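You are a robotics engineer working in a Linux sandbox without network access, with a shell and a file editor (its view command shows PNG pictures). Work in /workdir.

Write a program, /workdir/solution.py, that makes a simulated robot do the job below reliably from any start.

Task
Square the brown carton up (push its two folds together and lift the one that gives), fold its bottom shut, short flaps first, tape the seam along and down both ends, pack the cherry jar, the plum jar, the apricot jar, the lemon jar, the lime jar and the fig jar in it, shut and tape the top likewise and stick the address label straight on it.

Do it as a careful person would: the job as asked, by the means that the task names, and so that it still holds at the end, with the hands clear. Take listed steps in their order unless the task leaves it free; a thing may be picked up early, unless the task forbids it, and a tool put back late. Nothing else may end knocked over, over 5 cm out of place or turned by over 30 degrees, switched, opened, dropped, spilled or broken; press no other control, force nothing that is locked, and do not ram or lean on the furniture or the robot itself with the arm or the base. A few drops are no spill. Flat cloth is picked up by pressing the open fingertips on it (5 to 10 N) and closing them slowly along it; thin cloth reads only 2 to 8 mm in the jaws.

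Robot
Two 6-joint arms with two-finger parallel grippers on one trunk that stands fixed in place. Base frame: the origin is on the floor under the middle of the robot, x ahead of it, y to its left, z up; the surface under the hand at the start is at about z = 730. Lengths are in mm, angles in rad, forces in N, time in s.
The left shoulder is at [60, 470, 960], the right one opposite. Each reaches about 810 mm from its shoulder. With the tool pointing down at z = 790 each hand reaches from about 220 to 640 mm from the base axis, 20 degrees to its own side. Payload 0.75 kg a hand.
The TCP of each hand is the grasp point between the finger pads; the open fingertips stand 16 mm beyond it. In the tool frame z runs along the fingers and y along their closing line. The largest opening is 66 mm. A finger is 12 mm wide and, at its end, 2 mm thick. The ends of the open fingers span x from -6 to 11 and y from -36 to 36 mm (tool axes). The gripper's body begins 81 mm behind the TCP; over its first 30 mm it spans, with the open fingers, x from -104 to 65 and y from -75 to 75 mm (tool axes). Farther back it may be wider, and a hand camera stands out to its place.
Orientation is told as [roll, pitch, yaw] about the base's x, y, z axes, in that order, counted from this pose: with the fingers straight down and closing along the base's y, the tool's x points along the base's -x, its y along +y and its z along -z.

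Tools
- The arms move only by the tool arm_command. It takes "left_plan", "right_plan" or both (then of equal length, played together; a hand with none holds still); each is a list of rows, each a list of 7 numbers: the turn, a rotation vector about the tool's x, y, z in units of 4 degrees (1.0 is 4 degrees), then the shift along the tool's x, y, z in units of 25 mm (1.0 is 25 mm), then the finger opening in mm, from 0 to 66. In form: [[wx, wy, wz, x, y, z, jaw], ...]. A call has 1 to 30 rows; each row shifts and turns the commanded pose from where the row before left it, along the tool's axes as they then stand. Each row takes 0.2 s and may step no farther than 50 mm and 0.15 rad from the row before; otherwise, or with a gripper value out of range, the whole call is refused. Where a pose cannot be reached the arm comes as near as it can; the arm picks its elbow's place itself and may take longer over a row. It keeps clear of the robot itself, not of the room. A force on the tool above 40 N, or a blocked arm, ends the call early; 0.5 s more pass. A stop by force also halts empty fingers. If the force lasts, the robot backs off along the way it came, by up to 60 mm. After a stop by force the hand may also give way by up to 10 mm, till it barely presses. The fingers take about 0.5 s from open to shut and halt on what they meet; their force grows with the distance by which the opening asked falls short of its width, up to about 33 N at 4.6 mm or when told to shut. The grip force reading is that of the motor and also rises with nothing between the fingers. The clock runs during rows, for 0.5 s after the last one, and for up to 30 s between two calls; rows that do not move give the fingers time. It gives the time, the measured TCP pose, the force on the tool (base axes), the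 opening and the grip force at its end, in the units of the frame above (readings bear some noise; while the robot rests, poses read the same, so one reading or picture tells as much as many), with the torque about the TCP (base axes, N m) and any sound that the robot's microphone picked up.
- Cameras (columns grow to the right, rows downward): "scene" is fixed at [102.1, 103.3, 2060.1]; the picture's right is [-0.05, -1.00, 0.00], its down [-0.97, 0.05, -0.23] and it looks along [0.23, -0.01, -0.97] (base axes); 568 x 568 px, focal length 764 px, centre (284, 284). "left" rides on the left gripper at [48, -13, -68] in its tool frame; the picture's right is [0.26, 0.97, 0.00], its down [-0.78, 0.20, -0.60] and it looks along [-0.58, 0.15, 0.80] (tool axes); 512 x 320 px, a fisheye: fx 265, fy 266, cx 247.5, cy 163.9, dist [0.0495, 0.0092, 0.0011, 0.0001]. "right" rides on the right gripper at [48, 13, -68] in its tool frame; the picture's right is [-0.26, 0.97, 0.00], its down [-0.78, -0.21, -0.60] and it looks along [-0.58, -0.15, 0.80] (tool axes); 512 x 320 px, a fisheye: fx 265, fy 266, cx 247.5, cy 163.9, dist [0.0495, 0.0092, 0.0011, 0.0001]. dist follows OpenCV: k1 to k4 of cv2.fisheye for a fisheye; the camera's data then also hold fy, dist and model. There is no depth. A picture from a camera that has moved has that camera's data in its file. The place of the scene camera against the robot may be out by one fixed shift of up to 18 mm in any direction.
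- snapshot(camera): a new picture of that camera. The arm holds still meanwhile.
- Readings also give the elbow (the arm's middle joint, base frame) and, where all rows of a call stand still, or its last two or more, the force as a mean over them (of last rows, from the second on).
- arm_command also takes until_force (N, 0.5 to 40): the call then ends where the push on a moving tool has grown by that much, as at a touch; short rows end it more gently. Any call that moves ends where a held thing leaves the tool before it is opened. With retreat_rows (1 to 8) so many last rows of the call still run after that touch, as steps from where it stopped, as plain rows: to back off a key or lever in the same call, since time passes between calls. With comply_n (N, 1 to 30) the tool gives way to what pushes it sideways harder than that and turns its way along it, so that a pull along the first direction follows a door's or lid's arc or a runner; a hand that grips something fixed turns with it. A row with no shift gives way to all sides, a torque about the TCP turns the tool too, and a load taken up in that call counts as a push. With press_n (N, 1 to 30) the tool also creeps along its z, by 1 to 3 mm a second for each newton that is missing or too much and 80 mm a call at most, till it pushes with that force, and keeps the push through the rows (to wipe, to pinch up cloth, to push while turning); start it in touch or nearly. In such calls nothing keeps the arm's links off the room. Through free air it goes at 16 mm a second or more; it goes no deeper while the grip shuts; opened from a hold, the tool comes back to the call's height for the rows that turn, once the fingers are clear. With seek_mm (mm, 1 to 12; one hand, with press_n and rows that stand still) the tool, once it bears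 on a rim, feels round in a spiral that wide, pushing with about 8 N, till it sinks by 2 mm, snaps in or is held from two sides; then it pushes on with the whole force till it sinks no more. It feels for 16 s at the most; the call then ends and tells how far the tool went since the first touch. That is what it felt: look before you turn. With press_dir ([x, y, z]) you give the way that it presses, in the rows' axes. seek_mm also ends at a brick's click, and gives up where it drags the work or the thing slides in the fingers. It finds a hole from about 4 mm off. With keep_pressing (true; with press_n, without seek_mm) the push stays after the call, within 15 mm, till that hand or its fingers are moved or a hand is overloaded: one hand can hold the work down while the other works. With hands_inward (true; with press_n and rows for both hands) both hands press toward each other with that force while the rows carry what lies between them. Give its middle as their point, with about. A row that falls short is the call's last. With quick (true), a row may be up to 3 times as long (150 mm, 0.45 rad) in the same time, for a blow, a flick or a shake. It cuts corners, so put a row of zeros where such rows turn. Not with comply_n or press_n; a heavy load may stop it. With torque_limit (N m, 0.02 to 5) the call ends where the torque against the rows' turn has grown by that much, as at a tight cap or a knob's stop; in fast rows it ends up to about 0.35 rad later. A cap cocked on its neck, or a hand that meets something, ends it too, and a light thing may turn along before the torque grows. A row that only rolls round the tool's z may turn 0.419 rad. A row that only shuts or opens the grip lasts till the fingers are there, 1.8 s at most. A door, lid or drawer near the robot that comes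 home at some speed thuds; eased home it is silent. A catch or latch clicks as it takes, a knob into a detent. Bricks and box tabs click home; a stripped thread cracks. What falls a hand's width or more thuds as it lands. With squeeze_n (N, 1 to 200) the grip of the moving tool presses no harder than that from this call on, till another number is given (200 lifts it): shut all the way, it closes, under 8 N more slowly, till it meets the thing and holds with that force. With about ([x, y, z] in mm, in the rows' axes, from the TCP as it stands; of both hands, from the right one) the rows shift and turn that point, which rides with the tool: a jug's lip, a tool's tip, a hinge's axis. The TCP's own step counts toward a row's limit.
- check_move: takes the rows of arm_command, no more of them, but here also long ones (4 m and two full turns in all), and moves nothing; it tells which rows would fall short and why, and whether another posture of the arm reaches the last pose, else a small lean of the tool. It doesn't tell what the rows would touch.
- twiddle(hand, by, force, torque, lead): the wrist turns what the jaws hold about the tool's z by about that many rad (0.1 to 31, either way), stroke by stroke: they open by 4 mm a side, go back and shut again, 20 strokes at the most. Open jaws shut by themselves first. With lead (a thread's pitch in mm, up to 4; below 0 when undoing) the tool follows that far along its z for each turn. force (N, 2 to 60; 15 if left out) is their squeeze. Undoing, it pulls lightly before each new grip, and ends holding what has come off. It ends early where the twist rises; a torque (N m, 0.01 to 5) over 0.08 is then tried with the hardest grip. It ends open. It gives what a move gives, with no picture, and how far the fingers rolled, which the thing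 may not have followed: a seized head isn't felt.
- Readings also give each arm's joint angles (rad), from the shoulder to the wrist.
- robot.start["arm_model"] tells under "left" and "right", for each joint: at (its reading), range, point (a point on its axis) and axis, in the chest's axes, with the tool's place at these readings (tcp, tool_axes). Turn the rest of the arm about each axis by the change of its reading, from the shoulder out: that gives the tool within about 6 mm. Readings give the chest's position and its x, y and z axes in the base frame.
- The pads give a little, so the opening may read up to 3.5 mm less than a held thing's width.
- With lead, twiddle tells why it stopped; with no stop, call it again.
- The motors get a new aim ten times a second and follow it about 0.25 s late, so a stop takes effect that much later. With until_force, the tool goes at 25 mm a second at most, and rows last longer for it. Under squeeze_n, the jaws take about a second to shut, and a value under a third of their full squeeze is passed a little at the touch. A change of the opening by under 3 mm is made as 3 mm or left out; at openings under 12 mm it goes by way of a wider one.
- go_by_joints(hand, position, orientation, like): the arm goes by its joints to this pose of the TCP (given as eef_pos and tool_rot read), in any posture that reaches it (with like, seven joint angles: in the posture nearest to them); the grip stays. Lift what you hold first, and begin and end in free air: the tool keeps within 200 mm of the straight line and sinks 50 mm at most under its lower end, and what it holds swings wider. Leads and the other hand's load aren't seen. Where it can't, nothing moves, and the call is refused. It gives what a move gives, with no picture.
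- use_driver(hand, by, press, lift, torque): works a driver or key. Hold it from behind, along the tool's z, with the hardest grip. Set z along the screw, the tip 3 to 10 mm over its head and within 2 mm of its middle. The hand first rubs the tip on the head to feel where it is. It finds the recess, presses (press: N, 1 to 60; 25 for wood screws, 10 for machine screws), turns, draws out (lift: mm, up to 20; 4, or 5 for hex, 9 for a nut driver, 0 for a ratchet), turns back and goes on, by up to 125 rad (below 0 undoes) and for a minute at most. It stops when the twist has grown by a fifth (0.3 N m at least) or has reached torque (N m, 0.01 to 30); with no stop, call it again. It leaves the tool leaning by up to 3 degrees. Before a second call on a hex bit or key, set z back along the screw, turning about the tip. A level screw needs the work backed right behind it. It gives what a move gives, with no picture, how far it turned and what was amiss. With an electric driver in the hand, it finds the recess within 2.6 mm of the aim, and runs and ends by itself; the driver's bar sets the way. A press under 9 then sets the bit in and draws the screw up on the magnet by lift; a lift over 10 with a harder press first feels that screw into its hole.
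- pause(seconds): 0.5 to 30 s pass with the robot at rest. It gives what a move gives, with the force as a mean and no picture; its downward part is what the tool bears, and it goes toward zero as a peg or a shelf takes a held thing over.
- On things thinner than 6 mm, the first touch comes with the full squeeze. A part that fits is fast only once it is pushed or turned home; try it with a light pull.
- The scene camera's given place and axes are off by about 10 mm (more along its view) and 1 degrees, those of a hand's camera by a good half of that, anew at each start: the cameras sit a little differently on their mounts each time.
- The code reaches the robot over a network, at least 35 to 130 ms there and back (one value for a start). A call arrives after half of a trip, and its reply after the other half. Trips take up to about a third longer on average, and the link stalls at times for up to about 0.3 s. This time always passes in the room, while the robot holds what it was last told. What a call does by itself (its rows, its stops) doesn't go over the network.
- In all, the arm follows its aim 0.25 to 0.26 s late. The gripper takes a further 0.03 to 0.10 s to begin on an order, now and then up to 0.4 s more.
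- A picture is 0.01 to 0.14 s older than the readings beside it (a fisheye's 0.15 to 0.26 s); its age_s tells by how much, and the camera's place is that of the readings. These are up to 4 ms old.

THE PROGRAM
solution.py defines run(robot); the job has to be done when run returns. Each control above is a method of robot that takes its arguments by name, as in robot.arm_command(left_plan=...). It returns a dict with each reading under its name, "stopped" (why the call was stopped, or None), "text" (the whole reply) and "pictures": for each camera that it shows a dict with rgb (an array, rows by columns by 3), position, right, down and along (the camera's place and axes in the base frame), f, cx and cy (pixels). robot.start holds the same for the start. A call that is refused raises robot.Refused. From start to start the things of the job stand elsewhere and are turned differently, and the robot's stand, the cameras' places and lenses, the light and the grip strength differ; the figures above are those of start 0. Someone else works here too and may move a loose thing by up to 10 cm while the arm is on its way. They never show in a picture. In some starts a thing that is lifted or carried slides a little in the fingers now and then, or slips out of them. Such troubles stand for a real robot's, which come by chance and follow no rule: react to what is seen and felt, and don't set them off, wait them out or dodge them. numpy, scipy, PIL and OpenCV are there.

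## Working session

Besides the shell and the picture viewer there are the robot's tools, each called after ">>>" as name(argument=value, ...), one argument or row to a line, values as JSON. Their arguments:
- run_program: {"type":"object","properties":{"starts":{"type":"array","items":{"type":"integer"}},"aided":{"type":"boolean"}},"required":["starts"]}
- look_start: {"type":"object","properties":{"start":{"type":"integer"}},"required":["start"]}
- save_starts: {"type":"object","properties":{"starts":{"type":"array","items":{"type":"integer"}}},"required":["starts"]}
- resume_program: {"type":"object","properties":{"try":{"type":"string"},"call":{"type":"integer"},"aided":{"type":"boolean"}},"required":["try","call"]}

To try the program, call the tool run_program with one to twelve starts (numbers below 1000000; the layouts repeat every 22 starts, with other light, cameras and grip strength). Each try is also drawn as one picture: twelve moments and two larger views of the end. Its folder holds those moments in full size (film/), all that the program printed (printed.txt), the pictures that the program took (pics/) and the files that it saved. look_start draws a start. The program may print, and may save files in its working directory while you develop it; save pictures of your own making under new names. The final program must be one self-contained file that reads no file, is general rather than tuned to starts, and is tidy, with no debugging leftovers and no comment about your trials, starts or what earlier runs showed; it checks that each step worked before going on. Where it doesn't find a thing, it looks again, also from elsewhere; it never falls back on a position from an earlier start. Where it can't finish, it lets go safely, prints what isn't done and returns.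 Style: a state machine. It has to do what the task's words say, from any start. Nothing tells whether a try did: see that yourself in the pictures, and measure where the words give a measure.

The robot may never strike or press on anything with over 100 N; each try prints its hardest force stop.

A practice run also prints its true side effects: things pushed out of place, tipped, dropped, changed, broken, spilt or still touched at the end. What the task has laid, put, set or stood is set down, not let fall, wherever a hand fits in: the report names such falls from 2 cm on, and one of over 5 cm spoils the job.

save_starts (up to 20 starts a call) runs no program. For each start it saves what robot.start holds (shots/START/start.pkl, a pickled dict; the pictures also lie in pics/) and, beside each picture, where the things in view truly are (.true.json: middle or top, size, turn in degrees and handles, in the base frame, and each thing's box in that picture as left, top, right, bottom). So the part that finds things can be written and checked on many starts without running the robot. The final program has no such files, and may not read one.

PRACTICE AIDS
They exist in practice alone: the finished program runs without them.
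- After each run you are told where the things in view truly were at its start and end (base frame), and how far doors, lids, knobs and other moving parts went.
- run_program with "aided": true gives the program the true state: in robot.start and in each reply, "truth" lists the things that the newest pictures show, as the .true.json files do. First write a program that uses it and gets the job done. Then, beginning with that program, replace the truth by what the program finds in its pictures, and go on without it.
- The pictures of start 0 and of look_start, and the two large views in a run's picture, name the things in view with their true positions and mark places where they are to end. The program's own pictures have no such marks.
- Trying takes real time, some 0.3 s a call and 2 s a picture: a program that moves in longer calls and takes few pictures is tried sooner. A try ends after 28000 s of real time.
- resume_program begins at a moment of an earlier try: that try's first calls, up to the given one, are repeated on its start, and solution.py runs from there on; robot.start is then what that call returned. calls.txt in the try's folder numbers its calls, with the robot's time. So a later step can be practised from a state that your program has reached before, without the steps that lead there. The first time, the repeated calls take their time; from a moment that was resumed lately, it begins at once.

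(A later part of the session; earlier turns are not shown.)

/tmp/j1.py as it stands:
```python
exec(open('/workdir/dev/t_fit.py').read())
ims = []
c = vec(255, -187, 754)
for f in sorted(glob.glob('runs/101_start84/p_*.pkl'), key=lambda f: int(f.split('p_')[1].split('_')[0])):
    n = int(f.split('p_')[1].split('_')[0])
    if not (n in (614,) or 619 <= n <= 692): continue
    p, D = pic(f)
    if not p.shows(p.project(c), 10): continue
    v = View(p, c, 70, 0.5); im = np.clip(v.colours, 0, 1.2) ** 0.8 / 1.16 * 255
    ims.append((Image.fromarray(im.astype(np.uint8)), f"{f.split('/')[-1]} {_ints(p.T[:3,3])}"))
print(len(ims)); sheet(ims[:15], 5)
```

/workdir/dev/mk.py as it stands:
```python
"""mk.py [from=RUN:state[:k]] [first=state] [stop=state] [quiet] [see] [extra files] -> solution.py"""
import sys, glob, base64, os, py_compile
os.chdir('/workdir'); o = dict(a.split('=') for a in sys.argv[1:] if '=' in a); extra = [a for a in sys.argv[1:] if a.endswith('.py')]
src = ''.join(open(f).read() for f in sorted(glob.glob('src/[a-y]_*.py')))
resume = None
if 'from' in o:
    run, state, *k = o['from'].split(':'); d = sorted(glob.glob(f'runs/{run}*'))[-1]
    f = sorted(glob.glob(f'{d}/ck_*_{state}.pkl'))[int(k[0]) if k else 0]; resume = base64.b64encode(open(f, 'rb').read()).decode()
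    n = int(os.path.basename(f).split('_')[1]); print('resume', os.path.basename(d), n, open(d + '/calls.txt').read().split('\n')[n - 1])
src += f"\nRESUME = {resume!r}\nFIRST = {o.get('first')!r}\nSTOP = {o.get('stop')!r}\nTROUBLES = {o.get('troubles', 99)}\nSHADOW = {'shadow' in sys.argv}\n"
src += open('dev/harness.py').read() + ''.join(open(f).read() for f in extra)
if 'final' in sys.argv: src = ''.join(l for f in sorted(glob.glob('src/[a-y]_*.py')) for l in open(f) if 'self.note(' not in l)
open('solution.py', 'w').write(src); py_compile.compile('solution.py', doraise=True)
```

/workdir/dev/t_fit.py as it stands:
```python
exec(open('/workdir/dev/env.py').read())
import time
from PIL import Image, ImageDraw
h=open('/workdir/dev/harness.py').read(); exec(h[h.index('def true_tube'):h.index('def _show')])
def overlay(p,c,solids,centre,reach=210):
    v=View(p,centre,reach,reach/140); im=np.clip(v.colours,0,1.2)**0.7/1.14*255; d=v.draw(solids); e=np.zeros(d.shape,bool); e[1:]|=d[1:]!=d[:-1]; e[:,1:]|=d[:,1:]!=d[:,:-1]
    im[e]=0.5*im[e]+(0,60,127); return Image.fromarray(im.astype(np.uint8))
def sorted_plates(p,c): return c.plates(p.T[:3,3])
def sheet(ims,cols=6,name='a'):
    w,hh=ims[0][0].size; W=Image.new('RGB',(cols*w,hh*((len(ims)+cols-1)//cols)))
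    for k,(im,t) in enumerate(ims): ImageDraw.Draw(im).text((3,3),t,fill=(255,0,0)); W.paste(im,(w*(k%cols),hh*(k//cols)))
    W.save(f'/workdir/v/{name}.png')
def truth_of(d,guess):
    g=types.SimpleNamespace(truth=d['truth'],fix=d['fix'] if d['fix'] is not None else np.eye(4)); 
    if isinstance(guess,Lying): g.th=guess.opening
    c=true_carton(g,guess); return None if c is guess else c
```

```bash
cd /workdir && python3 dev/mk.py troubles=12 dev/j1.py && python3 -m py_compile solution.py && tail -5 solution.py | cut -c1-150
```

```text
        if LAY is None: LAY = [JARS[(int(self.label[0, 3]) + 2 * k) % 6] for k in range(3)]
        nxt = next(n for n in JARS if n in self.jars)
        if nxt in LAY: self.target = nxt; return 'lay'
    return st
Job.next_state = _ns; Job.lay = _lay; TRIES['lay'] = 6; TRIES['pick_up'] = 10
```

>>> run_program(
  starts=[66,73,87,82,84,124,125,126,127,128,129,130],
  aided=true,
)

```text
start 66: the program ran to its end; ended at 1222 s after 878 calls; force stops 0; side effects: none; picture: runs/103_start66/film.png
truly, at the start (base frame, mm): cherry jar middle [352.0, -91.0, 753.0], turned 42.0 degrees; brown carton inside top [357.0, 255.0, 808.0], turned -90.0 degrees; plum jar middle [296.0, -181.0, 753.0], turned 144.0 degrees; apricot jar middle [512.0, -121.0, 753.0], turned -179.0 degrees; lemon jar middle [577.0, 97.0, 753.0], turned -28.0 degrees; lime jar middle [504.0, -38.0, 753.0], turned -81.0 degrees; fig jar middle [438.0, -191.0, 753.0], turned 176.0 degrees; address label middle [624.0, -114.0, 805.0], turned -76.0 degrees; brown carton back bottom flap middle [312.0, 105.0, 741.0], turned to 0.0 degrees (shut 90.0, open 0.0); brown carton front bottom flap middle [313.0, 255.0, 732.0], turned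 to 0.0 degrees (shut 90.0, open 0.0); brown carton left bottom flap middle [317.0, 285.0, 738.0], turned to 0.0 degrees (shut 90.0, open 0.0); brown carton right bottom flap middle [316.0, 75.0, 734.0], turned to -0.0 degrees (shut 90.0, open 0.0); brown carton back wall middle [406.0, 105.0, 741.0], turned to 178.0 degrees (shut 90.0, open 0.0); brown carton right wall middle [406.0, 75.0, 734.0], turned to 2.0 degrees (shut 90.0, open 0.0); brown carton left wall middle [407.0, 285.0, 738.0], turned to 2.0 degrees (shut 90.0, open 0.0); growing cup middle [295.0, -335.0, 752.0], turned -90.0 degrees
truly, at the end (base frame, mm): brown carton middle [288.0, 52.0, 787.0], turned 43.0 degrees; cherry jar middle [380.0, -211.0, 754.0], turned 173.0 degrees; brown carton inside top [340.0, -4.0, 738.0], turned 43.0 degrees; plum jar middle [296.0, -181.0, 753.0], turned 144.0 degrees; apricot jar middle [518.0, -129.0, 753.0], turned -165.0 degrees; lemon jar middle [577.0, 97.0, 753.0], turned -28.0 degrees; lime jar middle [519.0, -213.0, 753.0], turned -95.0 degrees; fig jar middle [438.0, -191.0, 753.0], turned 176.0 degrees; address label middle [624.0, -114.0, 805.0], turned -76.0 degrees; growing cup middle [295.0, -335.0, 752.0], turned -90.0 degrees; brown carton left top flap middle [242.0, -95.0, 866.0], turned to -46.2 degrees (shut 90.0, open 0.0); chives name plate middle [280.0, -435.0, 754.0], turned -90.0 degrees; brown carton front top flap middle [271.0, 71.0, 872.0], turned to -40.7 degrees (shut 90.0, open 0.0); growing cup middle [389.0, -330.0, 752.0], turned -84.0 degrees; thyme name plate middle [280.0, -510.0, 754.0], turned -90.0 degrees; brown carton back top flap middle [411.0, -79.0, 871.0], turned to -43.5 degrees (shut 90.0, open 0.0)
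truly, parts that move: brown carton back bottom flap turns from 90 (shut) to 0 (open) degrees: 0 at the start, -10.2 to 90.4 on the way, 90 at the end; brown carton front bottom flap turns from 90 (shut) to 0 (open) degrees: 0 at the start, -2.5 to 90.4 on the way, 90.1 at the end; brown carton left bottom flap turns from 90 (shut) to 0 (open) degrees: 0 at the start, 0 to 138.7 on the way, 89.8 at the end; brown carton right bottom flap turns from 90 (shut) to 0 (open) degrees: -0 at the start, -0 to 136.8 on the way, 89.8 at the end; brown carton back wall turns from 90 (shut) to 0 (open) degrees: 178 at the start, 45 to 178 on the way, 90.3 at the end; brown carton right wall turns from 90 (shut) to 0 (open) degrees: 2 at the start, 2 to 135 on the way, 89.7 at the end; brown carton left wall turns from 90 (shut) to 0 (open) degrees: 2 at the start, 2 to 135 on the way, 89.7 at the end; brown carton left top flap turns from 90 (shut) to 0 (open) degrees: 0 at the start, -90.8 to 0.1 on the way, -46.2 at the end
square: the carton does not give
pack: the cherry jar is not to be seen
pick_up: the cherry jar does not lie near its old place
pack: the cherry jar is not in the hand
pack: the cherry jar is not to be seen
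pick_up: the cherry jar does not lie near its old place
pack: the cherry jar is not to be seen
pick_up: the cherry jar does not lie near its old place
pack: the cherry jar is not to be seen
pick_up: the cherry jar does not lie near its old place
pack: the cherry jar is not to be seen
pick_up: the cherry jar does not lie near its old place
pack: the cherry jar is not to be seen
stopped pack

start 73: the program ran to its end; ended at 1519 s after 1101 calls; force stops 0; side effects: none; picture: runs/103_start73/film.png
truly, at the start (base frame, mm): cherry jar middle [342.0, -253.0, 753.0], turned 133.0 degrees; brown carton inside top [338.0, 264.0, 808.0], turned -115.0 degrees; plum jar middle [524.0, -87.0, 753.0], turned -131.0 degrees; apricot jar middle [569.0, 183.0, 753.0], turned 28.0 degrees; lemon jar middle [442.0, -199.0, 753.0], turned -32.0 degrees; lime jar middle [577.0, -4.0, 753.0], turned 88.0 degrees; fig jar middle [388.0, -88.0, 753.0], turned 173.0 degrees; address label middle [629.0, -173.0, 805.0], turned -81.0 degrees; brown carton back wall middle [320.0, 107.0, 741.0], turned to 178.0 degrees (shut 90.0, open 0.0); brown carton back bottom flap middle [235.0, 147.0, 741.0], turned to 0.0 degrees (shut 90.0, open 0.0); brown carton right bottom flap middle [225.0, 118.0, 734.0], turned to -0.0 degrees (shut 90.0, open 0.0); brown carton right wall middle [307.0, 80.0, 734.0], turned to 2.0 degrees (shut 90.0, open 0.0); brown carton right top flap middle [389.0, 42.0, 734.0], turned to -0.0 degrees (shut 90.0, open 0.0); brown carton back top flap middle [405.0, 67.0, 741.0], turned to 0.0 degrees (shut 90.0, open 0.0); growing cup middle [295.0, -335.0, 752.0], turned -90.0 degrees; growing cup middle [385.0, -335.0, 752.0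], turned -90.0 degrees
truly, at the end (base frame, mm): brown carton middle [286.0, 67.0, 787.0], turned 46.0 degrees; cherry jar middle [321.0, 29.0, 757.0], turned 19.0 degrees; brown carton inside top [341.0, 14.0, 738.0], turned 46.0 degrees; plum jar middle [361.0, -7.0, 756.0], turned 70.0 degrees; apricot jar middle [362.0, 78.0, 760.0], turned 163.0 degrees; lemon jar middle [437.0, -187.0, 754.0], turned 126.0 degrees; lime jar middle [570.0, -256.0, 753.0], turned 133.0 degrees; fig jar middle [506.0, -166.0, 753.0], turned 158.0 degrees; address label middle [629.0, -173.0, 805.0], turned -81.0 degrees; growing cup middle [295.0, -335.0, 752.0], turned -90.0 degrees; brown carton front top flap middle [267.0, 85.0, 871.0], turned to -42.6 degrees (shut 90.0, open 0.0); brown carton left top flap middle [249.0, -83.0, 866.0], turned to -45.8 degrees (shut 90.0, open 0.0); chives name plate middle [280.0, -435.0, 754.0], turned -90.0 degrees; growing cup middle [385.0, -335.0, 752.0], turned -90.0 degrees; brown carton right top flap middle [433.0, 111.0, 867.0], turned to -44.1 degrees (shut 90.0, open 0.0); thyme name plate middle [280.0, -510.0, 754.0], turned -90.0 degrees
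truly, parts that move: brown carton back wall turns from 90 (shut) to 0 (open) degrees: 178 at the start, 45 to 178 on the way, 90.4 at the end; brown carton back bottom flap turns from 90 (shut) to 0 (open) degrees: 0 at the start, -10.2 to 90.3 on the way, 90 at the end; brown carton right bottom flap turns from 90 (shut) to 0 (open) degrees: -0 at the start, -1.1 to 134.1 on the way, 89.7 at the end; brown carton right wall turns from 90 (shut) to 0 (open) degrees: 2 at the start, 2 to 135 on the way, 89.6 at the end; brown carton right top flap turns from 90 (shut) to 0 (open) degrees: -0 at the start, -87.4 to 1.3 on the way, -44.1 at the end; brown carton back top flap turns from 90 (shut) to 0 (open) degrees: 0 at the start, -83.1 to 2.1 on the way, -41.3 at the end; brown carton left bottom flap turns from 90 (shut) to 0 (open) degrees: 0 at the start, 0 to 138.5 on the way, 89.7 at the end; brown carton front bottom flap turns from 90 (shut) to 0 (open) degrees: 0 at the start, -3.3 to 90.4 on the way, 90.1 at the end
pack: the lemon jar is not in the hand
pack: the lemon jar is not in the hand
pack: the lemon jar is not in the hand
pack: the lemon jar is not in the hand
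pack: the lemon jar is not in the hand
pack: the lemon jar is not in the hand
pack: the lemon jar is not in the hand
pack: the lemon jar is not in the hand
pack: the lemon jar is not in the hand
pack: the lemon jar is not in the hand
pack: the lemon jar is not in the hand
pack: the lemon jar is not in the hand
pack: the lemon jar is not in the hand
Stopped at 'recover'. Not done: pack the lemon jar, pack the lime jar, pack the fig jar, tape the top, stick the label on

start 87: the program ran to its end; ended at 1453 s after 887 calls; force stops 1, the hardest at 40 N; side effects: none; picture: runs/103_start87/film.png
truly, at the start (base frame, mm): cherry jar middle [667.0, 264.0, 753.0], turned 72.0 degrees; brown carton inside top [401.0, 392.0, 808.0], turned -74.0 degrees; plum jar middle [319.0, -48.0, 753.0], turned -109.0 degrees; apricot jar middle [450.0, 70.0, 753.0], turned -41.0 degrees; lemon jar middle [429.0, -90.0, 753.0], turned -21.0 degrees; lime jar middle [531.0, 67.0, 753.0], turned -178.0 degrees; fig jar middle [526.0, -95.0, 753.0], turned 76.0 degrees; address label middle [639.0, 68.0, 805.0], turned -109.0 degrees; brown carton back bottom flap middle [399.0, 236.0, 741.0], turned to 0.0 degrees (shut 90.0, open 0.0); brown carton front bottom flap middle [359.0, 380.0, 732.0], turned to 0.0 degrees (shut 90.0, open 0.0); brown carton left bottom flap middle [354.0, 410.0, 738.0], turned to 0.0 degrees (shut 90.0, open 0.0); brown carton back wall middle [489.0, 261.0, 741.0], turned to 178.0 degrees (shut 90.0, open 0.0); brown carton left wall middle [441.0, 435.0, 738.0], turned to 2.0 degrees (shut 90.0, open 0.0); brown carton right bottom flap middle [411.0, 208.0, 734.0], turned to -0.0 degrees (shut 90.0, open 0.0); growing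 cup middle [345.0, -185.0, 752.0], turned -90.0 degrees; growing cup middle [435.0, -185.0, 752.0], turned -90.0 degrees
truly, at the end (base frame, mm): brown carton middle [275.0, 54.0, 787.0], turned 44.0 degrees; cherry jar middle [352.0, 55.0, 760.0], turned 175.0 degrees; brown carton inside top [328.0, -2.0, 738.0], turned 44.0 degrees; plum jar middle [269.0, -21.0, 760.0], turned 35.0 degrees; apricot jar middle [306.0, -63.0, 760.0], turned 86.0 degrees; lemon jar middle [391.0, 19.0, 760.0], turned -82.0 degrees; lime jar middle [309.0, 16.0, 756.0], turned -82.0 degrees; fig jar middle [527.0, -91.0, 754.0], turned 4.0 degrees; address label middle [639.0, 68.0, 805.0], turned -109.0 degrees; thyme name plate middle [330.0, -360.0, 754.0], turned -90.0 degrees; chives name plate middle [330.0, -285.0, 754.0], turned -90.0 degrees; brown carton left top flap middle [232.0, -94.0, 867.0], turned to -44.3 degrees (shut 90.0, open 0.0); brown carton front top flap middle [259.0, 70.0, 874.0], turned to -36.5 degrees (shut 90.0, open 0.0); basil name plate middle [330.0, -435.0, 754.0], turned -90.0 degrees; label rack middle [330.0, -360.0, 738.0], turned -90.0 degrees; dipstick middle [330.0, -525.0, 770.0], turned -90.0 degrees
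truly, parts that move: brown carton back bottom flap turns from 90 (shut) to 0 (open) degrees: 0 at the start, -9.5 to 90.3 on the way, 90 at the end; brown carton front bottom flap turns from 90 (shut) to 0 (open) degrees: 0 at the start, -1.9 to 90.4 on the way, 90 at the end; brown carton left bottom flap turns from 90 (shut) to 0 (open) degrees: 0 at the start, 0 to 137.6 on the way, 89.7 at the end; brown carton back wall turns from 90 (shut) to 0 (open) degrees: 178 at the start, 45 to 178 on the way, 90.2 at the end; brown carton left wall turns from 90 (shut) to 0 (open) degrees: 2 at the start, 2 to 135 on the way, 89.8 at the end; brown carton right bottom flap turns from 90 (shut) to 0 (open) degrees: -0 at the start, -0.1 to 136.6 on the way, 89.7 at the end; brown carton back top flap turns from 90 (shut) to 0 (open) degrees: 0 at the start, -86.7 to 1.4 on the way, -43.4 at the end; brown carton front top flap turns from 90 (shut) to 0 (open) degrees: 0 at the start, -83.1 to 0.4 on the way, -36.5 at the end
lay: a move was cut short: stopped in row 6 (right hand): the force on the tool passed its limit at 40 N (the readings are from after the stop); the commanded pose is now the measured one
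pack: the plum jar is not to be seen
Stopped at 'uncover'. Not done: pack the fig jar, tape the top, stick the label on

start 82: the program ran to its end; ended at 1565 s after 1037 calls; force stops 0; side effects: none; picture: runs/103_start82/film.png
truly, at the start (base frame, mm): cherry jar middle [262.0, -59.0, 753.0], turned 132.0 degrees; brown carton inside top [384.0, 273.0, 808.0], turned -112.0 degrees; plum jar middle [493.0, -30.0, 753.0], turned 107.0 degrees; apricot jar middle [461.0, -181.0, 753.0], turned -51.0 degrees; lemon jar middle [383.0, -252.0, 753.0], turned 102.0 degrees; lime jar middle [597.0, 31.0, 753.0], turned -106.0 degrees; fig jar middle [366.0, -122.0, 753.0], turned -144.0 degrees; address label middle [580.0, -158.0, 805.0], turned -87.0 degrees; brown carton back bottom flap middle [288.0, 150.0, 741.0], turned to 0.0 degrees (shut 90.0, open 0.0); brown carton back wall middle [375.0, 115.0, 741.0], turned to 178.0 degrees (shut 90.0, open 0.0); brown carton right bottom flap middle [280.0, 120.0, 734.0], turned to -0.0 degrees (shut 90.0, open 0.0); brown carton right wall middle [364.0, 87.0, 734.0], turned to 2.0 degrees (shut 90.0, open 0.0); brown carton back top flap middle [462.0, 80.0, 741.0], turned to 0.0 degrees (shut 90.0, open 0.0); brown carton front bottom flap middle [343.0, 289.0, 732.0], turned to 0.0 degrees (shut 90.0, open 0.0); brown carton left bottom flap middle [358.0, 316.0, 738.0], turned to 0.0 degrees (shut 90.0, open 0.0); brown carton left wall middle [441.0, 282.0, 738.0], turned to 2.0 degrees (shut 90.0, open 0.0)
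truly, at the end (base frame, mm): brown carton middle [325.0, 96.0, 787.0], turned 41.0 degrees; address label middle [393.0, 9.0, 845.0], turned -49.0 degrees; growing cup middle [295.0, -335.0, 752.0], turned -90.0 degrees; chives name plate middle [280.0, -435.0, 754.0], turned -90.0 degrees; growing cup middle [385.0, -335.0, 752.0], turned -90.0 degrees; brown carton front top flap middle [350.0, 68.0, 843.0], turned to 90.2 degrees (shut 90.0, open 0.0); thyme name plate middle [280.0, -510.0, 754.0], turned -90.0 degrees; growing cup middle [471.0, -333.0, 752.0], turned -93.0 degrees; brown carton right top flap middle [427.0, 84.0, 839.0], turned to 90.0 degrees (shut 90.0, open 0.0); label rack middle [280.0, -510.0, 738.0], turned -90.0 degrees; basil name plate middle [280.0, -585.0, 754.0], turned -90.0 degrees; planter trough middle [396.0, -540.0, 761.0], turned -90.0 degrees; brown carton right wall middle [456.0, 109.0, 787.0], turned to 89.7 degrees (shut 90.0, open 0.0); red tape gun middle [473.0, 483.0, 759.0], turned 5.0 degrees; brown carton left top flap middle [324.0, -7.0, 839.0], turned to 90.0 degrees (shut 90.0, open 0.0); brown carton back top flap middle [401.0, 10.0, 843.0], turned to 90.3 degrees (shut 90.0, open 0.0)
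truly, parts that move: brown carton back bottom flap turns from 90 (shut) to 0 (open) degrees: 0 at the start, -10.9 to 90.3 on the way, 90 at the end; brown carton back wall turns from 90 (shut) to 0 (open) degrees: 178 at the start, 45 to 178 on the way, 90.3 at the end; brown carton right bottom flap turns from 90 (shut) to 0 (open) degrees: -0 at the start, -0.1 to 136.9 on the way, 89.7 at the end; brown carton right wall turns from 90 (shut) to 0 (open) degrees: 2 at the start, 2 to 135 on the way, 89.7 at the end; brown carton back top flap turns from 90 (shut) to 0 (open) degrees: 0 at the start, -84.7 to 90.3 on the way, 90.3 at the end; brown carton front bottom flap turns from 90 (shut) to 0 (open) degrees: 0 at the start, -1.6 to 90.4 on the way, 90 at the end; brown carton left bottom flap turns from 90 (shut) to 0 (open) degrees: 0 at the start, -0.3 to 137.1 on the way, 89.7 at the end; brown carton left wall turns from 90 (shut) to 0 (open) degrees: 2 at the start, 2 to 135 on the way, 89.7 at the end
pack: the apricot jar is not to be seen
pack: the lime jar is not to be seen
The carton is packed, taped and labelled.

start 84: the program ran to its end; ended at 1687 s after 1101 calls; force stops 0; side effects: hb pot2 tipped; hb pot2 was pushed out of place; picture: runs/103_start84/film.png
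truly, at the start (base frame, mm): cherry jar middle [584.0, -3.0, 753.0], turned -49.0 degrees; brown carton inside top [330.0, 270.0, 808.0], turned -90.0 degrees; plum jar middle [468.0, -208.0, 753.0], turned 152.0 degrees; apricot jar middle [565.0, 170.0, 753.0], turned 78.0 degrees; lemon jar middle [396.0, -168.0, 753.0], turned 94.0 degrees; lime jar middle [400.0, -88.0, 753.0], turned 53.0 degrees; fig jar middle [252.0, -159.0, 753.0], turned 94.0 degrees; address label middle [610.0, -110.0, 805.0], turned -90.0 degrees; brown carton back wall middle [380.0, 120.0, 741.0], turned to 178.0 degrees (shut 90.0, open 0.0); brown carton left wall middle [380.0, 300.0, 738.0], turned to 2.0 degrees (shut 90.0, open 0.0); brown carton back bottom flap middle [286.0, 120.0, 741.0], turned to 0.0 degrees (shut 90.0, open 0.0); brown carton left bottom flap middle [290.0, 300.0, 738.0], turned to 0.0 degrees (shut 90.0, open 0.0); brown carton front bottom flap middle [286.0, 270.0, 732.0], turned to 0.0 degrees (shut 90.0, open 0.0); brown carton right wall middle [380.0, 90.0, 734.0], turned to 2.0 degrees (shut 90.0, open 0.0); brown carton back top flap middle [474.0, 120.0, 741.0], turned to 0.0 degrees (shut 90.0, open 0.0); brown carton left top flap middle [470.0, 300.0, 738.0], turned to 0.0 degrees (shut 90.0, open 0.0)
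truly, at the end (base frame, mm): brown carton middle [313.0, 96.0, 787.0], turned 39.0 degrees; address label middle [384.0, 6.0, 845.0], turned -52.0 degrees; growing cup middle [295.0, -335.0, 752.0], turned -90.0 degrees; growing cup middle [377.0, -337.0, 752.0], turned -92.0 degrees; chives name plate middle [280.0, -435.0, 754.0], turned -90.0 degrees; thyme name plate middle [280.0, -510.0, 754.0], turned -90.0 degrees; brown carton front top flap middle [337.0, 67.0, 843.0], turned to 90.1 degrees (shut 90.0, open 0.0); growing cup middle [473.0, -343.0, 751.0], turned -131.0 degrees; label rack middle [280.0, -510.0, 738.0], turned -90.0 degrees; brown carton right top flap middle [415.0, 80.0, 839.0], turned to 90.0 degrees (shut 90.0, open 0.0); red tape gun middle [430.0, 494.0, 759.0], turned 9.0 degrees; planter trough middle [396.0, -540.0, 761.0], turned -90.0 degrees; basil name plate middle [280.0, -585.0, 754.0], turned -90.0 degrees; brown carton left top flap middle [308.0, -6.0, 839.0], turned to 90.0 degrees (shut 90.0, open 0.0); brown carton right wall middle [445.0, 104.0, 787.0], turned to 89.7 degrees (shut 90.0, open 0.0); brown carton left wall middle [279.0, -31.0, 787.0], turned to 89.7 degrees (shut 90.0, open 0.0)
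truly, parts that move: brown carton back wall turns from 90 (shut) to 0 (open) degrees: 178 at the start, 45 to 178 on the way, 90.3 at the end; brown carton left wall turns from 90 (shut) to 0 (open) degrees: 2 at the start, 2 to 135 on the way, 89.7 at the end; brown carton back bottom flap turns from 90 (shut) to 0 (open) degrees: 0 at the start, -10.7 to 90.3 on the way, 90 at the end; brown carton left bottom flap turns from 90 (shut) to 0 (open) degrees: 0 at the start, 0 to 137.4 on the way, 89.7 at the end; brown carton front bottom flap turns from 90 (shut) to 0 (open) degrees: 0 at the start, -2.8 to 90.4 on the way, 90 at the end; brown carton right wall turns from 90 (shut) to 0 (open) degrees: 2 at the start, 2 to 135 on the way, 89.7 at the end; brown carton back top flap turns from 90 (shut) to 0 (open) degrees: 0 at the start, -84.7 to 90.3 on the way, 90.3 at the end; brown carton left top flap turns from 90 (shut) to 0 (open) degrees: 0 at the start, -88.3 to 136.3 on the way, 90 at the end
pack: the plum jar is not to be seen
pack: the lemon jar is not to be seen
pack: the fig jar is not to be seen
fetch_gun: a move was cut short: stopped in row 7 (left hand): the held thing left the tool; the commanded pose is now the measured one
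The carton is packed, taped and labelled.

start 124: the program ran to its end; ended at 1265 s after 879 calls; force stops 0; side effects: hb lid tipped; hb lid was pushed out of place; picture: runs/103_start124/film.png
truly, at the start (base frame, mm): cherry jar middle [359.0, -1.0, 753.0], turned 149.0 degrees; brown carton inside top [431.0, 351.0, 808.0], turned -128.0 degrees; plum jar middle [496.0, -199.0, 753.0], turned 54.0 degrees; apricot jar middle [432.0, -75.0, 753.0], turned -180.0 degrees; lemon jar middle [354.0, -158.0, 753.0], turned -41.0 degrees; lime jar middle [453.0, 20.0, 753.0], turned -69.0 degrees; fig jar middle [531.0, -53.0, 753.0], turned -21.0 degrees; address label middle [640.0, -84.0, 805.0], turned -81.0 degrees; brown carton back wall middle [379.0, 202.0, 741.0], turned to 178.0 degrees (shut 90.0, open 0.0); brown carton right wall middle [360.0, 178.0, 734.0], turned to 2.0 degrees (shut 90.0, open 0.0); growing cup middle [385.0, -285.0, 752.0], turned -90.0 degrees; brown carton back top flap middle [453.0, 145.0, 741.0], turned to 0.0 degrees (shut 90.0, open 0.0); brown carton right top flap middle [431.0, 123.0, 734.0], turned to -0.0 degrees (shut 90.0, open 0.0); brown carton back bottom flap middle [304.0, 260.0, 741.0], turned to 0.0 degrees (shut 90.0, open 0.0); growing cup middle [475.0, -285.0, 752.0], turned -90.0 degrees; growing cup middle [295.0, -285.0, 752.0], turned -90.0 degrees
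truly, at the end (base frame, mm): brown carton middle [287.0, 49.0, 787.0], turned 44.0 degrees; cherry jar middle [320.0, 19.0, 757.0], turned 136.0 degrees; brown carton inside top [340.0, -6.0, 738.0], turned 44.0 degrees; plum jar middle [356.0, -25.0, 756.0], turned 120.0 degrees; apricot jar middle [434.0, -177.0, 754.0], turned -32.0 degrees; lemon jar middle [293.0, -218.0, 753.0], turned -41.0 degrees; lime jar middle [565.0, 108.0, 753.0], turned -5.0 degrees; fig jar middle [531.0, -53.0, 753.0], turned -21.0 degrees; address label middle [640.0, -84.0, 805.0], turned -81.0 degrees; chives seedling middle [495.0, -690.0, 772.0], turned -90.0 degrees; planter lid middle [539.0, -471.0, 738.0], turned -75.0 degrees; planter trough middle [396.0, -490.0, 761.0], turned -90.0 degrees; planter leaflet middle [774.0, -490.0, 863.0], turned -90.0 degrees; dipstick middle [280.0, -625.0, 770.0], turned -90.0 degrees; dipstick block middle [280.0, -625.0, 744.0], turned -90.0 degrees; basil name plate middle [280.0, -535.0, 754.0], turned -90.0 degrees
truly, parts that move: brown carton back wall turns from 90 (shut) to 0 (open) degrees: 178 at the start, 45 to 178 on the way, 90.1 at the end; brown carton right wall turns from 90 (shut) to 0 (open) degrees: 2 at the start, 2 to 135 on the way, 89.9 at the end; brown carton back top flap turns from 90 (shut) to 0 (open) degrees: 0 at the start, -81.4 to 1.4 on the way, -40.5 at the end; brown carton right top flap turns from 90 (shut) to 0 (open) degrees: -0 at the start, -89.7 to 0.9 on the way, -45 at the end; brown carton back bottom flap turns from 90 (shut) to 0 (open) degrees: 0 at the start, -9.4 to 90.4 on the way, 90 at the end; brown carton right bottom flap turns from 90 (shut) to 0 (open) degrees: -0 at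 the start, -0 to 137 on the way, 89.8 at the end; brown carton front bottom flap turns from 90 (shut) to 0 (open) degrees: 0 at the start, -2.8 to 90.4 on the way, 90.1 at the end; brown carton left bottom flap turns from 90 (shut) to 0 (open) degrees: 0 at the start, 0 to 137.6 on the way, 89.8 at the end
make_room: a move was cut short: stopped in row 6 (left hand): the held thing left the tool; the commanded pose is now the measured one
make_room: a move was cut short: stopped in row 6 (left hand): the held thing left the tool; the commanded pose is now the measured one
pack: the apricot jar is not to be seen
pick_up: the apricot jar is not in the hand
pick_up: the apricot jar is not in the hand
pick_up: the apricot jar is not in the hand
pick_up: the apricot jar is not in the hand
pick_up: the apricot jar is not in the hand
pick_up: the apricot jar is not in the hand
pick_up: the apricot jar is not in the hand
pick_up: the apricot jar is not in the hand
pick_up: the apricot jar is not in the hand
pick_up: the apricot jar is not in the hand
stopped pick_up

start 125: the program ran to its end; ended at 1247 s after 825 calls; force stops 0; side effects: none; picture: runs/103_start125/film.png
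truly, at the start (base frame, mm): cherry jar middle [389.0, -121.0, 753.0], turned 2.0 degrees; brown carton inside top [373.0, 298.0, 808.0], turned -126.0 degrees; plum jar middle [480.0, -177.0, 753.0], turned 140.0 degrees; apricot jar middle [559.0, 98.0, 753.0], turned -86.0 degrees; lemon jar middle [285.0, -128.0, 753.0], turned 94.0 degrees; lime jar middle [556.0, 7.0, 753.0], turned -16.0 degrees; fig jar middle [423.0, -25.0, 753.0], turned 179.0 degrees; address label middle [623.0, -150.0, 805.0], turned -105.0 degrees; brown carton left wall middle [431.0, 293.0, 738.0], turned to 2.0 degrees (shut 90.0, open 0.0); brown carton left top flap middle [503.0, 240.0, 738.0], turned to 0.0 degrees (shut 90.0, open 0.0); brown carton front top flap middle [489.0, 213.0, 732.0], turned to 0.0 degrees (shut 90.0, open 0.0); brown carton left bottom flap middle [358.0, 347.0, 738.0], turned to 0.0 degrees (shut 90.0, open 0.0); brown carton front bottom flap middle [337.0, 325.0, 732.0], turned to 0.0 degrees (shut 90.0, open 0.0); brown carton back wall middle [324.0, 148.0, 741.0], turned to 178.0 degrees (shut 90.0, open 0.0); brown carton right top flap middle [379.0, 71.0, 734.0], turned to -0.0 degrees (shut 90.0, open 0.0); brown carton back top flap middle [400.0, 93.0, 741.0], turned to 0.0 degrees (shut 90.0, open 0.0)
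truly, at the end (base frame, mm): brown carton middle [292.0, 57.0, 787.0], turned 42.0 degrees; cherry jar middle [324.0, 21.0, 757.0], turned -120.0 degrees; brown carton inside top [344.0, 0.0, 738.0], turned 42.0 degrees; plum jar middle [361.0, -25.0, 756.0], turned -158.0 degrees; apricot jar middle [513.0, 239.0, 754.0], turned -29.0 degrees; lemon jar middle [270.0, -205.0, 753.0], turned 168.0 degrees; lime jar middle [566.0, 179.0, 753.0], turned 42.0 degrees; fig jar middle [460.0, -251.0, 753.0], turned 168.0 degrees; address label middle [623.0, -150.0, 805.0], turned -105.0 degrees; growing cup middle [300.0, -336.0, 752.0], turned -88.0 degrees; brown carton left top flap middle [245.0, -91.0, 866.0], turned to -45.7 degrees (shut 90.0, open 0.0); brown carton front top flap middle [275.0, 76.0, 871.0], turned to -42.3 degrees (shut 90.0, open 0.0); chives name plate middle [280.0, -435.0, 754.0], turned -90.0 degrees; growing cup middle [384.0, -335.0, 752.0], turned -90.0 degrees; brown carton right top flap middle [443.0, 91.0, 866.0], turned to -45.9 degrees (shut 90.0, open 0.0); thyme name plate middle [280.0, -510.0, 754.0], turned -90.0 degrees
truly, parts that move: brown carton left wall turns from 90 (shut) to 0 (open) degrees: 2 at the start, 2 to 135 on the way, 89.9 at the end; brown carton left top flap turns from 90 (shut) to 0 (open) degrees: 0 at the start, -90.2 to 0 on the way, -45.7 at the end; brown carton front top flap turns from 90 (shut) to 0 (open) degrees: 0 at the start, -84.3 to 0.8 on the way, -42.3 at the end; brown carton left bottom flap turns from 90 (shut) to 0 (open) degrees: 0 at the start, 0 to 137.5 on the way, 89.8 at the end; brown carton front bottom flap turns from 90 (shut) to 0 (open) degrees: 0 at the start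, -1.5 to 90.4 on the way, 90.1 at the end; brown carton back wall turns from 90 (shut) to 0 (open) degrees: 178 at the start, 45 to 178 on the way, 90.1 at the end; brown carton right top flap turns from 90 (shut) to 0 (open) degrees: -0 at the start, -90.9 to 0.5 on the way, -45.9 at the end; brown carton back top flap turns from 90 (shut) to 0 (open) degrees: 0 at the start, -83.6 to 1.4 on the way, -41.9 at the end
pack: the cherry jar is not to be seen
pack: the apricot jar is not to be seen
pick_up: the apricot jar is out of reach
pick_up: the apricot jar is out of reach
pick_up: the apricot jar is out of reach
pick_up: the apricot jar is out of reach
pick_up: the apricot jar is out of reach
pick_up: the apricot jar is out of reach
pick_up: the apricot jar is out of reach
pick_up: the apricot jar is out of reach
Stopped at 'pick_up'. Not done: pack the apricot jar, pack the lemon jar, pack the lime jar, pack the fig jar, tape the top, stick the label on

start 126: the program ran to its end; ended at 1543 s after 1021 calls; force stops 0; side effects: hb pot2 tipped; hb pot2 was pushed out of place; picture: runs/103_start126/film.png
truly, at the start (base frame, mm): cherry jar middle [262.0, -59.0, 753.0], turned 132.0 degrees; brown carton inside top [384.0, 273.0, 808.0], turned -112.0 degrees; plum jar middle [493.0, -30.0, 753.0], turned 107.0 degrees; apricot jar middle [461.0, -181.0, 753.0], turned -51.0 degrees; lemon jar middle [383.0, -252.0, 753.0], turned 102.0 degrees; lime jar middle [597.0, 31.0, 753.0], turned -106.0 degrees; fig jar middle [366.0, -122.0, 753.0], turned -144.0 degrees; address label middle [580.0, -158.0, 805.0], turned -87.0 degrees; growing cup middle [385.0, -335.0, 752.0], turned -90.0 degrees; growing cup middle [295.0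, -335.0, 752.0], turned -90.0 degrees; growing cup middle [475.0, -335.0, 752.0], turned -90.0 degrees; brown carton back bottom flap middle [288.0, 150.0, 741.0], turned to 0.0 degrees (shut 90.0, open 0.0); brown carton right bottom flap middle [280.0, 120.0, 734.0], turned to -0.0 degrees (shut 90.0, open 0.0); brown carton back wall middle [375.0, 115.0, 741.0], turned to 178.0 degrees (shut 90.0, open 0.0); label feeder middle [606.0, -156.0, 767.0], turned -87.0 degrees; brown carton right wall middle [364.0, 87.0, 734.0], turned to 2.0 degrees (shut 90.0, open 0.0)
truly, at the end (base frame, mm): brown carton middle [332.0, 95.0, 787.0], turned 40.0 degrees; address label middle [403.0, 7.0, 845.0], turned -50.0 degrees; growing cup middle [295.0, -335.0, 752.0], turned -90.0 degrees; chives name plate middle [280.0, -435.0, 754.0], turned -90.0 degrees; growing cup middle [374.0, -348.0, 752.0], turned -90.0 degrees; thyme name plate middle [280.0, -510.0, 754.0], turned -90.0 degrees; brown carton front top flap middle [357.0, 66.0, 843.0], turned to 90.2 degrees (shut 90.0, open 0.0); label rack middle [280.0, -510.0, 738.0], turned -90.0 degrees; growing cup middle [479.0, -336.0, 751.0], turned -43.0 degrees; brown carton right top flap middle [435.0, 81.0, 839.0], turned to 90.0 degrees (shut 90.0, open 0.0); basil name plate middle [280.0, -585.0, 754.0], turned -90.0 degrees; planter trough middle [396.0, -540.0, 761.0], turned -90.0 degrees; brown carton left top flap middle [330.0, -8.0, 839.0], turned to 90.0 degrees (shut 90.0, open 0.0); brown carton right wall middle [464.0, 105.0, 787.0], turned to 89.7 degrees (shut 90.0, open 0.0); red tape gun middle [465.0, 481.0, 759.0], turned 6.0 degrees; brown carton left wall middle [301.0, -33.0, 787.0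], turned to 89.7 degrees (shut 90.0, open 0.0)
truly, parts that move: brown carton back bottom flap turns from 90 (shut) to 0 (open) degrees: 0 at the start, -10.5 to 90.3 on the way, 90 at the end; brown carton right bottom flap turns from 90 (shut) to 0 (open) degrees: -0 at the start, -0 to 136.3 on the way, 89.7 at the end; brown carton back wall turns from 90 (shut) to 0 (open) degrees: 178 at the start, 45 to 178 on the way, 90.3 at the end; brown carton right wall turns from 90 (shut) to 0 (open) degrees: 2 at the start, 2 to 135 on the way, 89.7 at the end; brown carton left bottom flap turns from 90 (shut) to 0 (open) degrees: 0 at the start, -0.4 to 137.9 on the way, 89.7 at the end; brown carton front bottom flap turns from 90 (shut) to 0 (open) degrees: 0 at the start, -1.8 to 90.4 on the way, 90 at the end; brown carton left wall turns from 90 (shut) to 0 (open) degrees: 2 at the start, 2 to 135 on the way, 89.7 at the end; brown carton left top flap turns from 90 (shut) to 0 (open) degrees: 0 at the start, -90.3 to 136.3 on the way, 90 at the end
pack: the lemon jar is not to be seen
pack: the fig jar is not to be seen
The carton is packed, taped and labelled.

start 127: the program ran to its end; ended at 1575 s after 1004 calls; force stops 0; side effects: none; picture: runs/103_start127/film.png
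truly, at the start (base frame, mm): cherry jar middle [418.0, -88.0, 753.0], turned 130.0 degrees; brown carton inside top [340.0, 272.0, 808.0], turned -110.0 degrees; plum jar middle [543.0, -253.0, 753.0], turned 118.0 degrees; apricot jar middle [280.0, -159.0, 753.0], turned -110.0 degrees; lemon jar middle [325.0, -53.0, 753.0], turned 105.0 degrees; lime jar middle [574.0, 104.0, 753.0], turned 24.0 degrees; fig jar middle [414.0, -245.0, 753.0], turned -93.0 degrees; address label middle [571.0, -32.0, 805.0], turned -90.0 degrees; brown carton back wall middle [335.0, 114.0, 741.0], turned to 178.0 degrees (shut 90.0, open 0.0); brown carton left wall middle [397.0, 283.0, 738.0], turned to 2.0 degrees (shut 90.0, open 0.0); brown carton back top flap middle [424.0, 82.0, 741.0], turned to 0.0 degrees (shut 90.0, open 0.0); brown carton right wall middle [325.0, 85.0, 734.0], turned to 2.0 degrees (shut 90.0, open 0.0); brown carton front top flap middle [475.0, 223.0, 732.0], turned to 0.0 degrees (shut 90.0, open 0.0); brown carton back bottom flap middle [247.0, 146.0, 741.0], turned to 0.0 degrees (shut 90.0, open 0.0); brown carton left top flap middle [481.0, 252.0, 738.0], turned to 0.0 degrees (shut 90.0, open 0.0); brown carton front bottom flap middle [298.0, 287.0, 732.0], turned to 0.0 degrees (shut 90.0, open 0.0)
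truly, at the end (base frame, mm): brown carton middle [316.0, 94.0, 787.0], turned 36.0 degrees; address label middle [381.0, 2.0, 845.0], turned -55.0 degrees; growing cup middle [295.0, -335.0, 752.0], turned -90.0 degrees; chives name plate middle [280.0, -435.0, 754.0], turned -90.0 degrees; growing cup middle [385.0, -335.0, 752.0], turned -90.0 degrees; thyme name plate middle [280.0, -510.0, 754.0], turned -90.0 degrees; brown carton front top flap middle [338.0, 63.0, 843.0], turned to 90.2 degrees (shut 90.0, open 0.0); growing cup middle [475.0, -335.0, 752.0], turned -90.0 degrees; label rack middle [280.0, -510.0, 738.0], turned -90.0 degrees; brown carton right top flap middle [417.0, 72.0, 839.0], turned to 89.9 degrees (shut 90.0, open 0.0); basil name plate middle [280.0, -585.0, 754.0], turned -90.0 degrees; brown carton left top flap middle [305.0, -9.0, 839.0], turned to 89.9 degrees (shut 90.0, open 0.0); planter trough middle [396.0, -540.0, 761.0], turned -90.0 degrees; brown carton right wall middle [448.0, 94.0, 787.0], turned to 89.8 degrees (shut 90.0, open 0.0); brown carton left wall middle [274.0, -31.0, 787.0], turned to 89.8 degrees (shut 90.0, open 0.0); red tape gun middle [490.0, 477.0, 759.0], turned -7.0 degrees
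truly, parts that move: brown carton back wall turns from 90 (shut) to 0 (open) degrees: 178 at the start, 45 to 178 on the way, 90.2 at the end; brown carton left wall turns from 90 (shut) to 0 (open) degrees: 2 at the start, 2 to 135 on the way, 89.8 at the end; brown carton back top flap turns from 90 (shut) to 0 (open) degrees: 0 at the start, -86.4 to 90.3 on the way, 90.2 at the end; brown carton right wall turns from 90 (shut) to 0 (open) degrees: 2 at the start, 2 to 135 on the way, 89.8 at the end; brown carton front top flap turns from 90 (shut) to 0 (open) degrees: 0 at the start, -86.7 to 90.3 on the way, 90.2 at the end; brown carton back bottom flap turns from 90 (shut) to 0 (open) degrees: 0 at the start, -7 to 90.4 on the way, 90 at the end; brown carton left top flap turns from 90 (shut) to 0 (open) degrees: 0 at the start, -90.4 to 134.9 on the way, 89.9 at the end; brown carton front bottom flap turns from 90 (shut) to 0 (open) degrees: 0 at the start, -2 to 90.4 on the way, 90 at the end
pack: the apricot jar is not to be seen
pack: the lime jar is not to be seen
The carton is packed, taped and labelled.

start 128: the program ran to its end; ended at 1366 s after 941 calls; force stops 0; side effects: none; picture: runs/103_start128/film.png
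truly, at the start (base frame, mm): cherry jar middle [584.0, -3.0, 753.0], turned -49.0 degrees; brown carton inside top [330.0, 270.0, 808.0], turned -90.0 degrees; plum jar middle [468.0, -208.0, 753.0], turned 152.0 degrees; apricot jar middle [565.0, 170.0, 753.0], turned 78.0 degrees; lemon jar middle [396.0, -168.0, 753.0], turned 94.0 degrees; lime jar middle [400.0, -88.0, 753.0], turned 53.0 degrees; fig jar middle [252.0, -159.0, 753.0], turned 94.0 degrees; address label middle [610.0, -110.0, 805.0], turned -90.0 degrees; brown carton back bottom flap middle [286.0, 120.0, 741.0], turned to 0.0 degrees (shut 90.0, open 0.0); growing cup middle [295.0, -335.0, 752.0], turned -90.0 degrees; brown carton back wall middle [380.0, 120.0, 741.0], turned to 178.0 degrees (shut 90.0, open 0.0); growing cup middle [385.0, -335.0, 752.0], turned -90.0 degrees; brown carton right bottom flap middle [290.0, 90.0, 734.0], turned to -0.0 degrees (shut 90.0, open 0.0); brown carton right wall middle [380.0, 90.0, 734.0], turned to 2.0 degrees (shut 90.0, open 0.0); brown carton front bottom flap middle [286.0, 270.0, 732.0], turned to 0.0 degrees (shut 90.0, open 0.0); brown carton left bottom flap middle [290.0, 300.0, 738.0], turned to 0.0 degrees (shut 90.0, open 0.0)
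truly, at the end (base frame, mm): brown carton middle [284.0, 66.0, 787.0], turned 47.0 degrees; cherry jar middle [361.0, 77.0, 760.0], turned 55.0 degrees; brown carton inside top [340.0, 14.0, 738.0], turned 47.0 degrees; plum jar middle [318.0, 31.0, 757.0], turned 52.0 degrees; apricot jar middle [359.0, -7.0, 756.0], turned 10.0 degrees; lemon jar middle [398.0, -170.0, 754.0], turned -175.0 degrees; lime jar middle [475.0, -121.0, 753.0], turned 54.0 degrees; fig jar middle [252.0, -159.0, 753.0], turned 94.0 degrees; address label middle [610.0, -110.0, 805.0], turned -90.0 degrees; growing cup middle [295.0, -335.0, 752.0], turned -90.0 degrees; brown carton front top flap middle [265.0, 84.0, 871.0], turned to -42.5 degrees (shut 90.0, open 0.0); growing cup middle [375.0, -342.0, 752.0], turned -89.0 degrees; brown carton left top flap middle [248.0, -83.0, 867.0], turned to -44.1 degrees (shut 90.0, open 0.0); chives name plate middle [280.0, -435.0, 754.0], turned -90.0 degrees; brown carton right top flap middle [431.0, 110.0, 867.0], turned to -42.2 degrees (shut 90.0, open 0.0); thyme name plate middle [280.0, -510.0, 754.0], turned -90.0 degrees
truly, parts that move: brown carton back bottom flap turns from 90 (shut) to 0 (open) degrees: 0 at the start, -8.1 to 90.3 on the way, 90 at the end; brown carton back wall turns from 90 (shut) to 0 (open) degrees: 178 at the start, 45 to 178 on the way, 90.2 at the end; brown carton right bottom flap turns from 90 (shut) to 0 (open) degrees: -0 at the start, -0 to 136 on the way, 89.7 at the end; brown carton right wall turns from 90 (shut) to 0 (open) degrees: 2 at the start, 2 to 135 on the way, 89.8 at the end; brown carton front bottom flap turns from 90 (shut) to 0 (open) degrees: 0 at the start, -3.4 to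 90.4 on the way, 90 at the end; brown carton left bottom flap turns from 90 (shut) to 0 (open) degrees: 0 at the start, -0.5 to 137.3 on the way, 89.7 at the end; brown carton left wall turns from 90 (shut) to 0 (open) degrees: 2 at the start, 2 to 135 on the way, 89.8 at the end; brown carton left top flap turns from 90 (shut) to 0 (open) degrees: 0 at the start, -87.6 to 0 on the way, -44.1 at the end
pack: the plum jar is not to be seen
pack: the lemon jar is not to be seen
pick_up: the lemon jar does not lie near its old place
pack: the lemon jar is not to be seen
pick_up: the lemon jar does not lie near its old place
pack: the lemon jar is not to be seen
pick_up: the lemon jar does not lie near its old place
pack: the lemon jar is not to be seen
pick_up: the lemon jar does not lie near its old place
pack: the lemon jar is not to be seen
pick_up: the lemon jar does not lie near its old place
pack: the lemon jar is not to be seen
pick_up: the lemon jar does not lie near its old place
Stopped at 'recover'. Not done: pack the lemon jar, pack the lime jar, pack the fig jar, tape the top, stick the label on

start 129: the program ran to its end; ended at 1646 s after 1083 calls; force stops 0; side effects: none; picture: runs/103_start129/film.png
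truly, at the start (base frame, mm): cherry jar middle [300.0, -108.0, 753.0], turned 153.0 degrees; brown carton inside top [330.0, 270.0, 808.0], turned -90.0 degrees; plum jar middle [393.0, -59.0, 753.0], turned -167.0 degrees; apricot jar middle [550.0, 119.0, 753.0], turned 85.0 degrees; lemon jar middle [487.0, -130.0, 753.0], turned -70.0 degrees; lime jar middle [436.0, -221.0, 753.0], turned 150.0 degrees; fig jar middle [579.0, 29.0, 753.0], turned 177.0 degrees; address label middle [610.0, -110.0, 805.0], turned -90.0 degrees; brown carton back bottom flap middle [286.0, 120.0, 741.0], turned to 0.0 degrees (shut 90.0, open 0.0); brown carton back wall middle [380.0, 120.0, 741.0], turned to 178.0 degrees (shut 90.0, open 0.0); brown carton right wall middle [380.0, 90.0, 734.0], turned to 2.0 degrees (shut 90.0, open 0.0); brown carton right bottom flap middle [290.0, 90.0, 734.0], turned to -0.0 degrees (shut 90.0, open 0.0); brown carton front bottom flap middle [286.0, 270.0, 732.0], turned to 0.0 degrees (shut 90.0, open 0.0); brown carton left bottom flap middle [290.0, 300.0, 738.0], turned to 0.0 degrees (shut 90.0, open 0.0); brown carton back top flap middle [474.0, 120.0, 741.0], turned to 0.0 degrees (shut 90.0, open 0.0); brown carton left wall middle [380.0, 300.0, 738.0], turned to 2.0 degrees (shut 90.0, open 0.0)
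truly, at the end (base frame, mm): brown carton middle [320.0, 96.0, 787.0], turned 37.0 degrees; address label middle [388.0, 5.0, 845.0], turned -54.0 degrees; growing cup middle [295.0, -335.0, 752.0], turned -90.0 degrees; chives name plate middle [280.0, -435.0, 754.0], turned -90.0 degrees; growing cup middle [385.0, -335.0, 752.0], turned -90.0 degrees; thyme name plate middle [280.0, -510.0, 754.0], turned -90.0 degrees; brown carton front top flap middle [343.0, 66.0, 843.0], turned to 90.1 degrees (shut 90.0, open 0.0); label rack middle [280.0, -510.0, 738.0], turned -90.0 degrees; growing cup middle [476.0, -337.0, 752.0], turned -90.0 degrees; brown carton right top flap middle [421.0, 76.0, 839.0], turned to 90.0 degrees (shut 90.0, open 0.0); basil name plate middle [280.0, -585.0, 754.0], turned -90.0 degrees; planter trough middle [396.0, -540.0, 761.0], turned -90.0 degrees; red tape gun middle [432.0, 498.0, 759.0], turned 10.0 degrees; brown carton left top flap middle [311.0, -6.0, 839.0], turned to 90.0 degrees (shut 90.0, open 0.0); brown carton right wall middle [452.0, 99.0, 787.0], turned to 89.7 degrees (shut 90.0, open 0.0); brown carton back top flap middle [390.0, 4.0, 843.0], turned to 90.3 degrees (shut 90.0, open 0.0)
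truly, parts that move: brown carton back bottom flap turns from 90 (shut) to 0 (open) degrees: 0 at the start, -10.1 to 90.3 on the way, 90 at the end; brown carton back wall turns from 90 (shut) to 0 (open) degrees: 178 at the start, 45 to 178 on the way, 90.3 at the end; brown carton right wall turns from 90 (shut) to 0 (open) degrees: 2 at the start, 2 to 135 on the way, 89.7 at the end; brown carton right bottom flap turns from 90 (shut) to 0 (open) degrees: -0 at the start, -0.4 to 136.2 on the way, 89.7 at the end; brown carton front bottom flap turns from 90 (shut) to 0 (open) degrees: 0 at the start, -1.5 to 90.4 on the way, 90 at the end; brown carton left bottom flap turns from 90 (shut) to 0 (open) degrees: 0 at the start, 0 to 137.1 on the way, 89.7 at the end; brown carton back top flap turns from 90 (shut) to 0 (open) degrees: 0 at the start, -88.1 to 90.3 on the way, 90.3 at the end; brown carton left wall turns from 90 (shut) to 0 (open) degrees: 2 at the start, 2 to 135 on the way, 89.7 at the end
pack: the cherry jar is not to be seen
pack: the lime jar is not to be seen
The carton is packed, taped and labelled.

start 130: the program ran to its end; ended at 1293 s after 854 calls; force stops 0; side effects: hb pot1 tipped; hb pot1 was pushed out of place; picture: runs/103_start130/film.png
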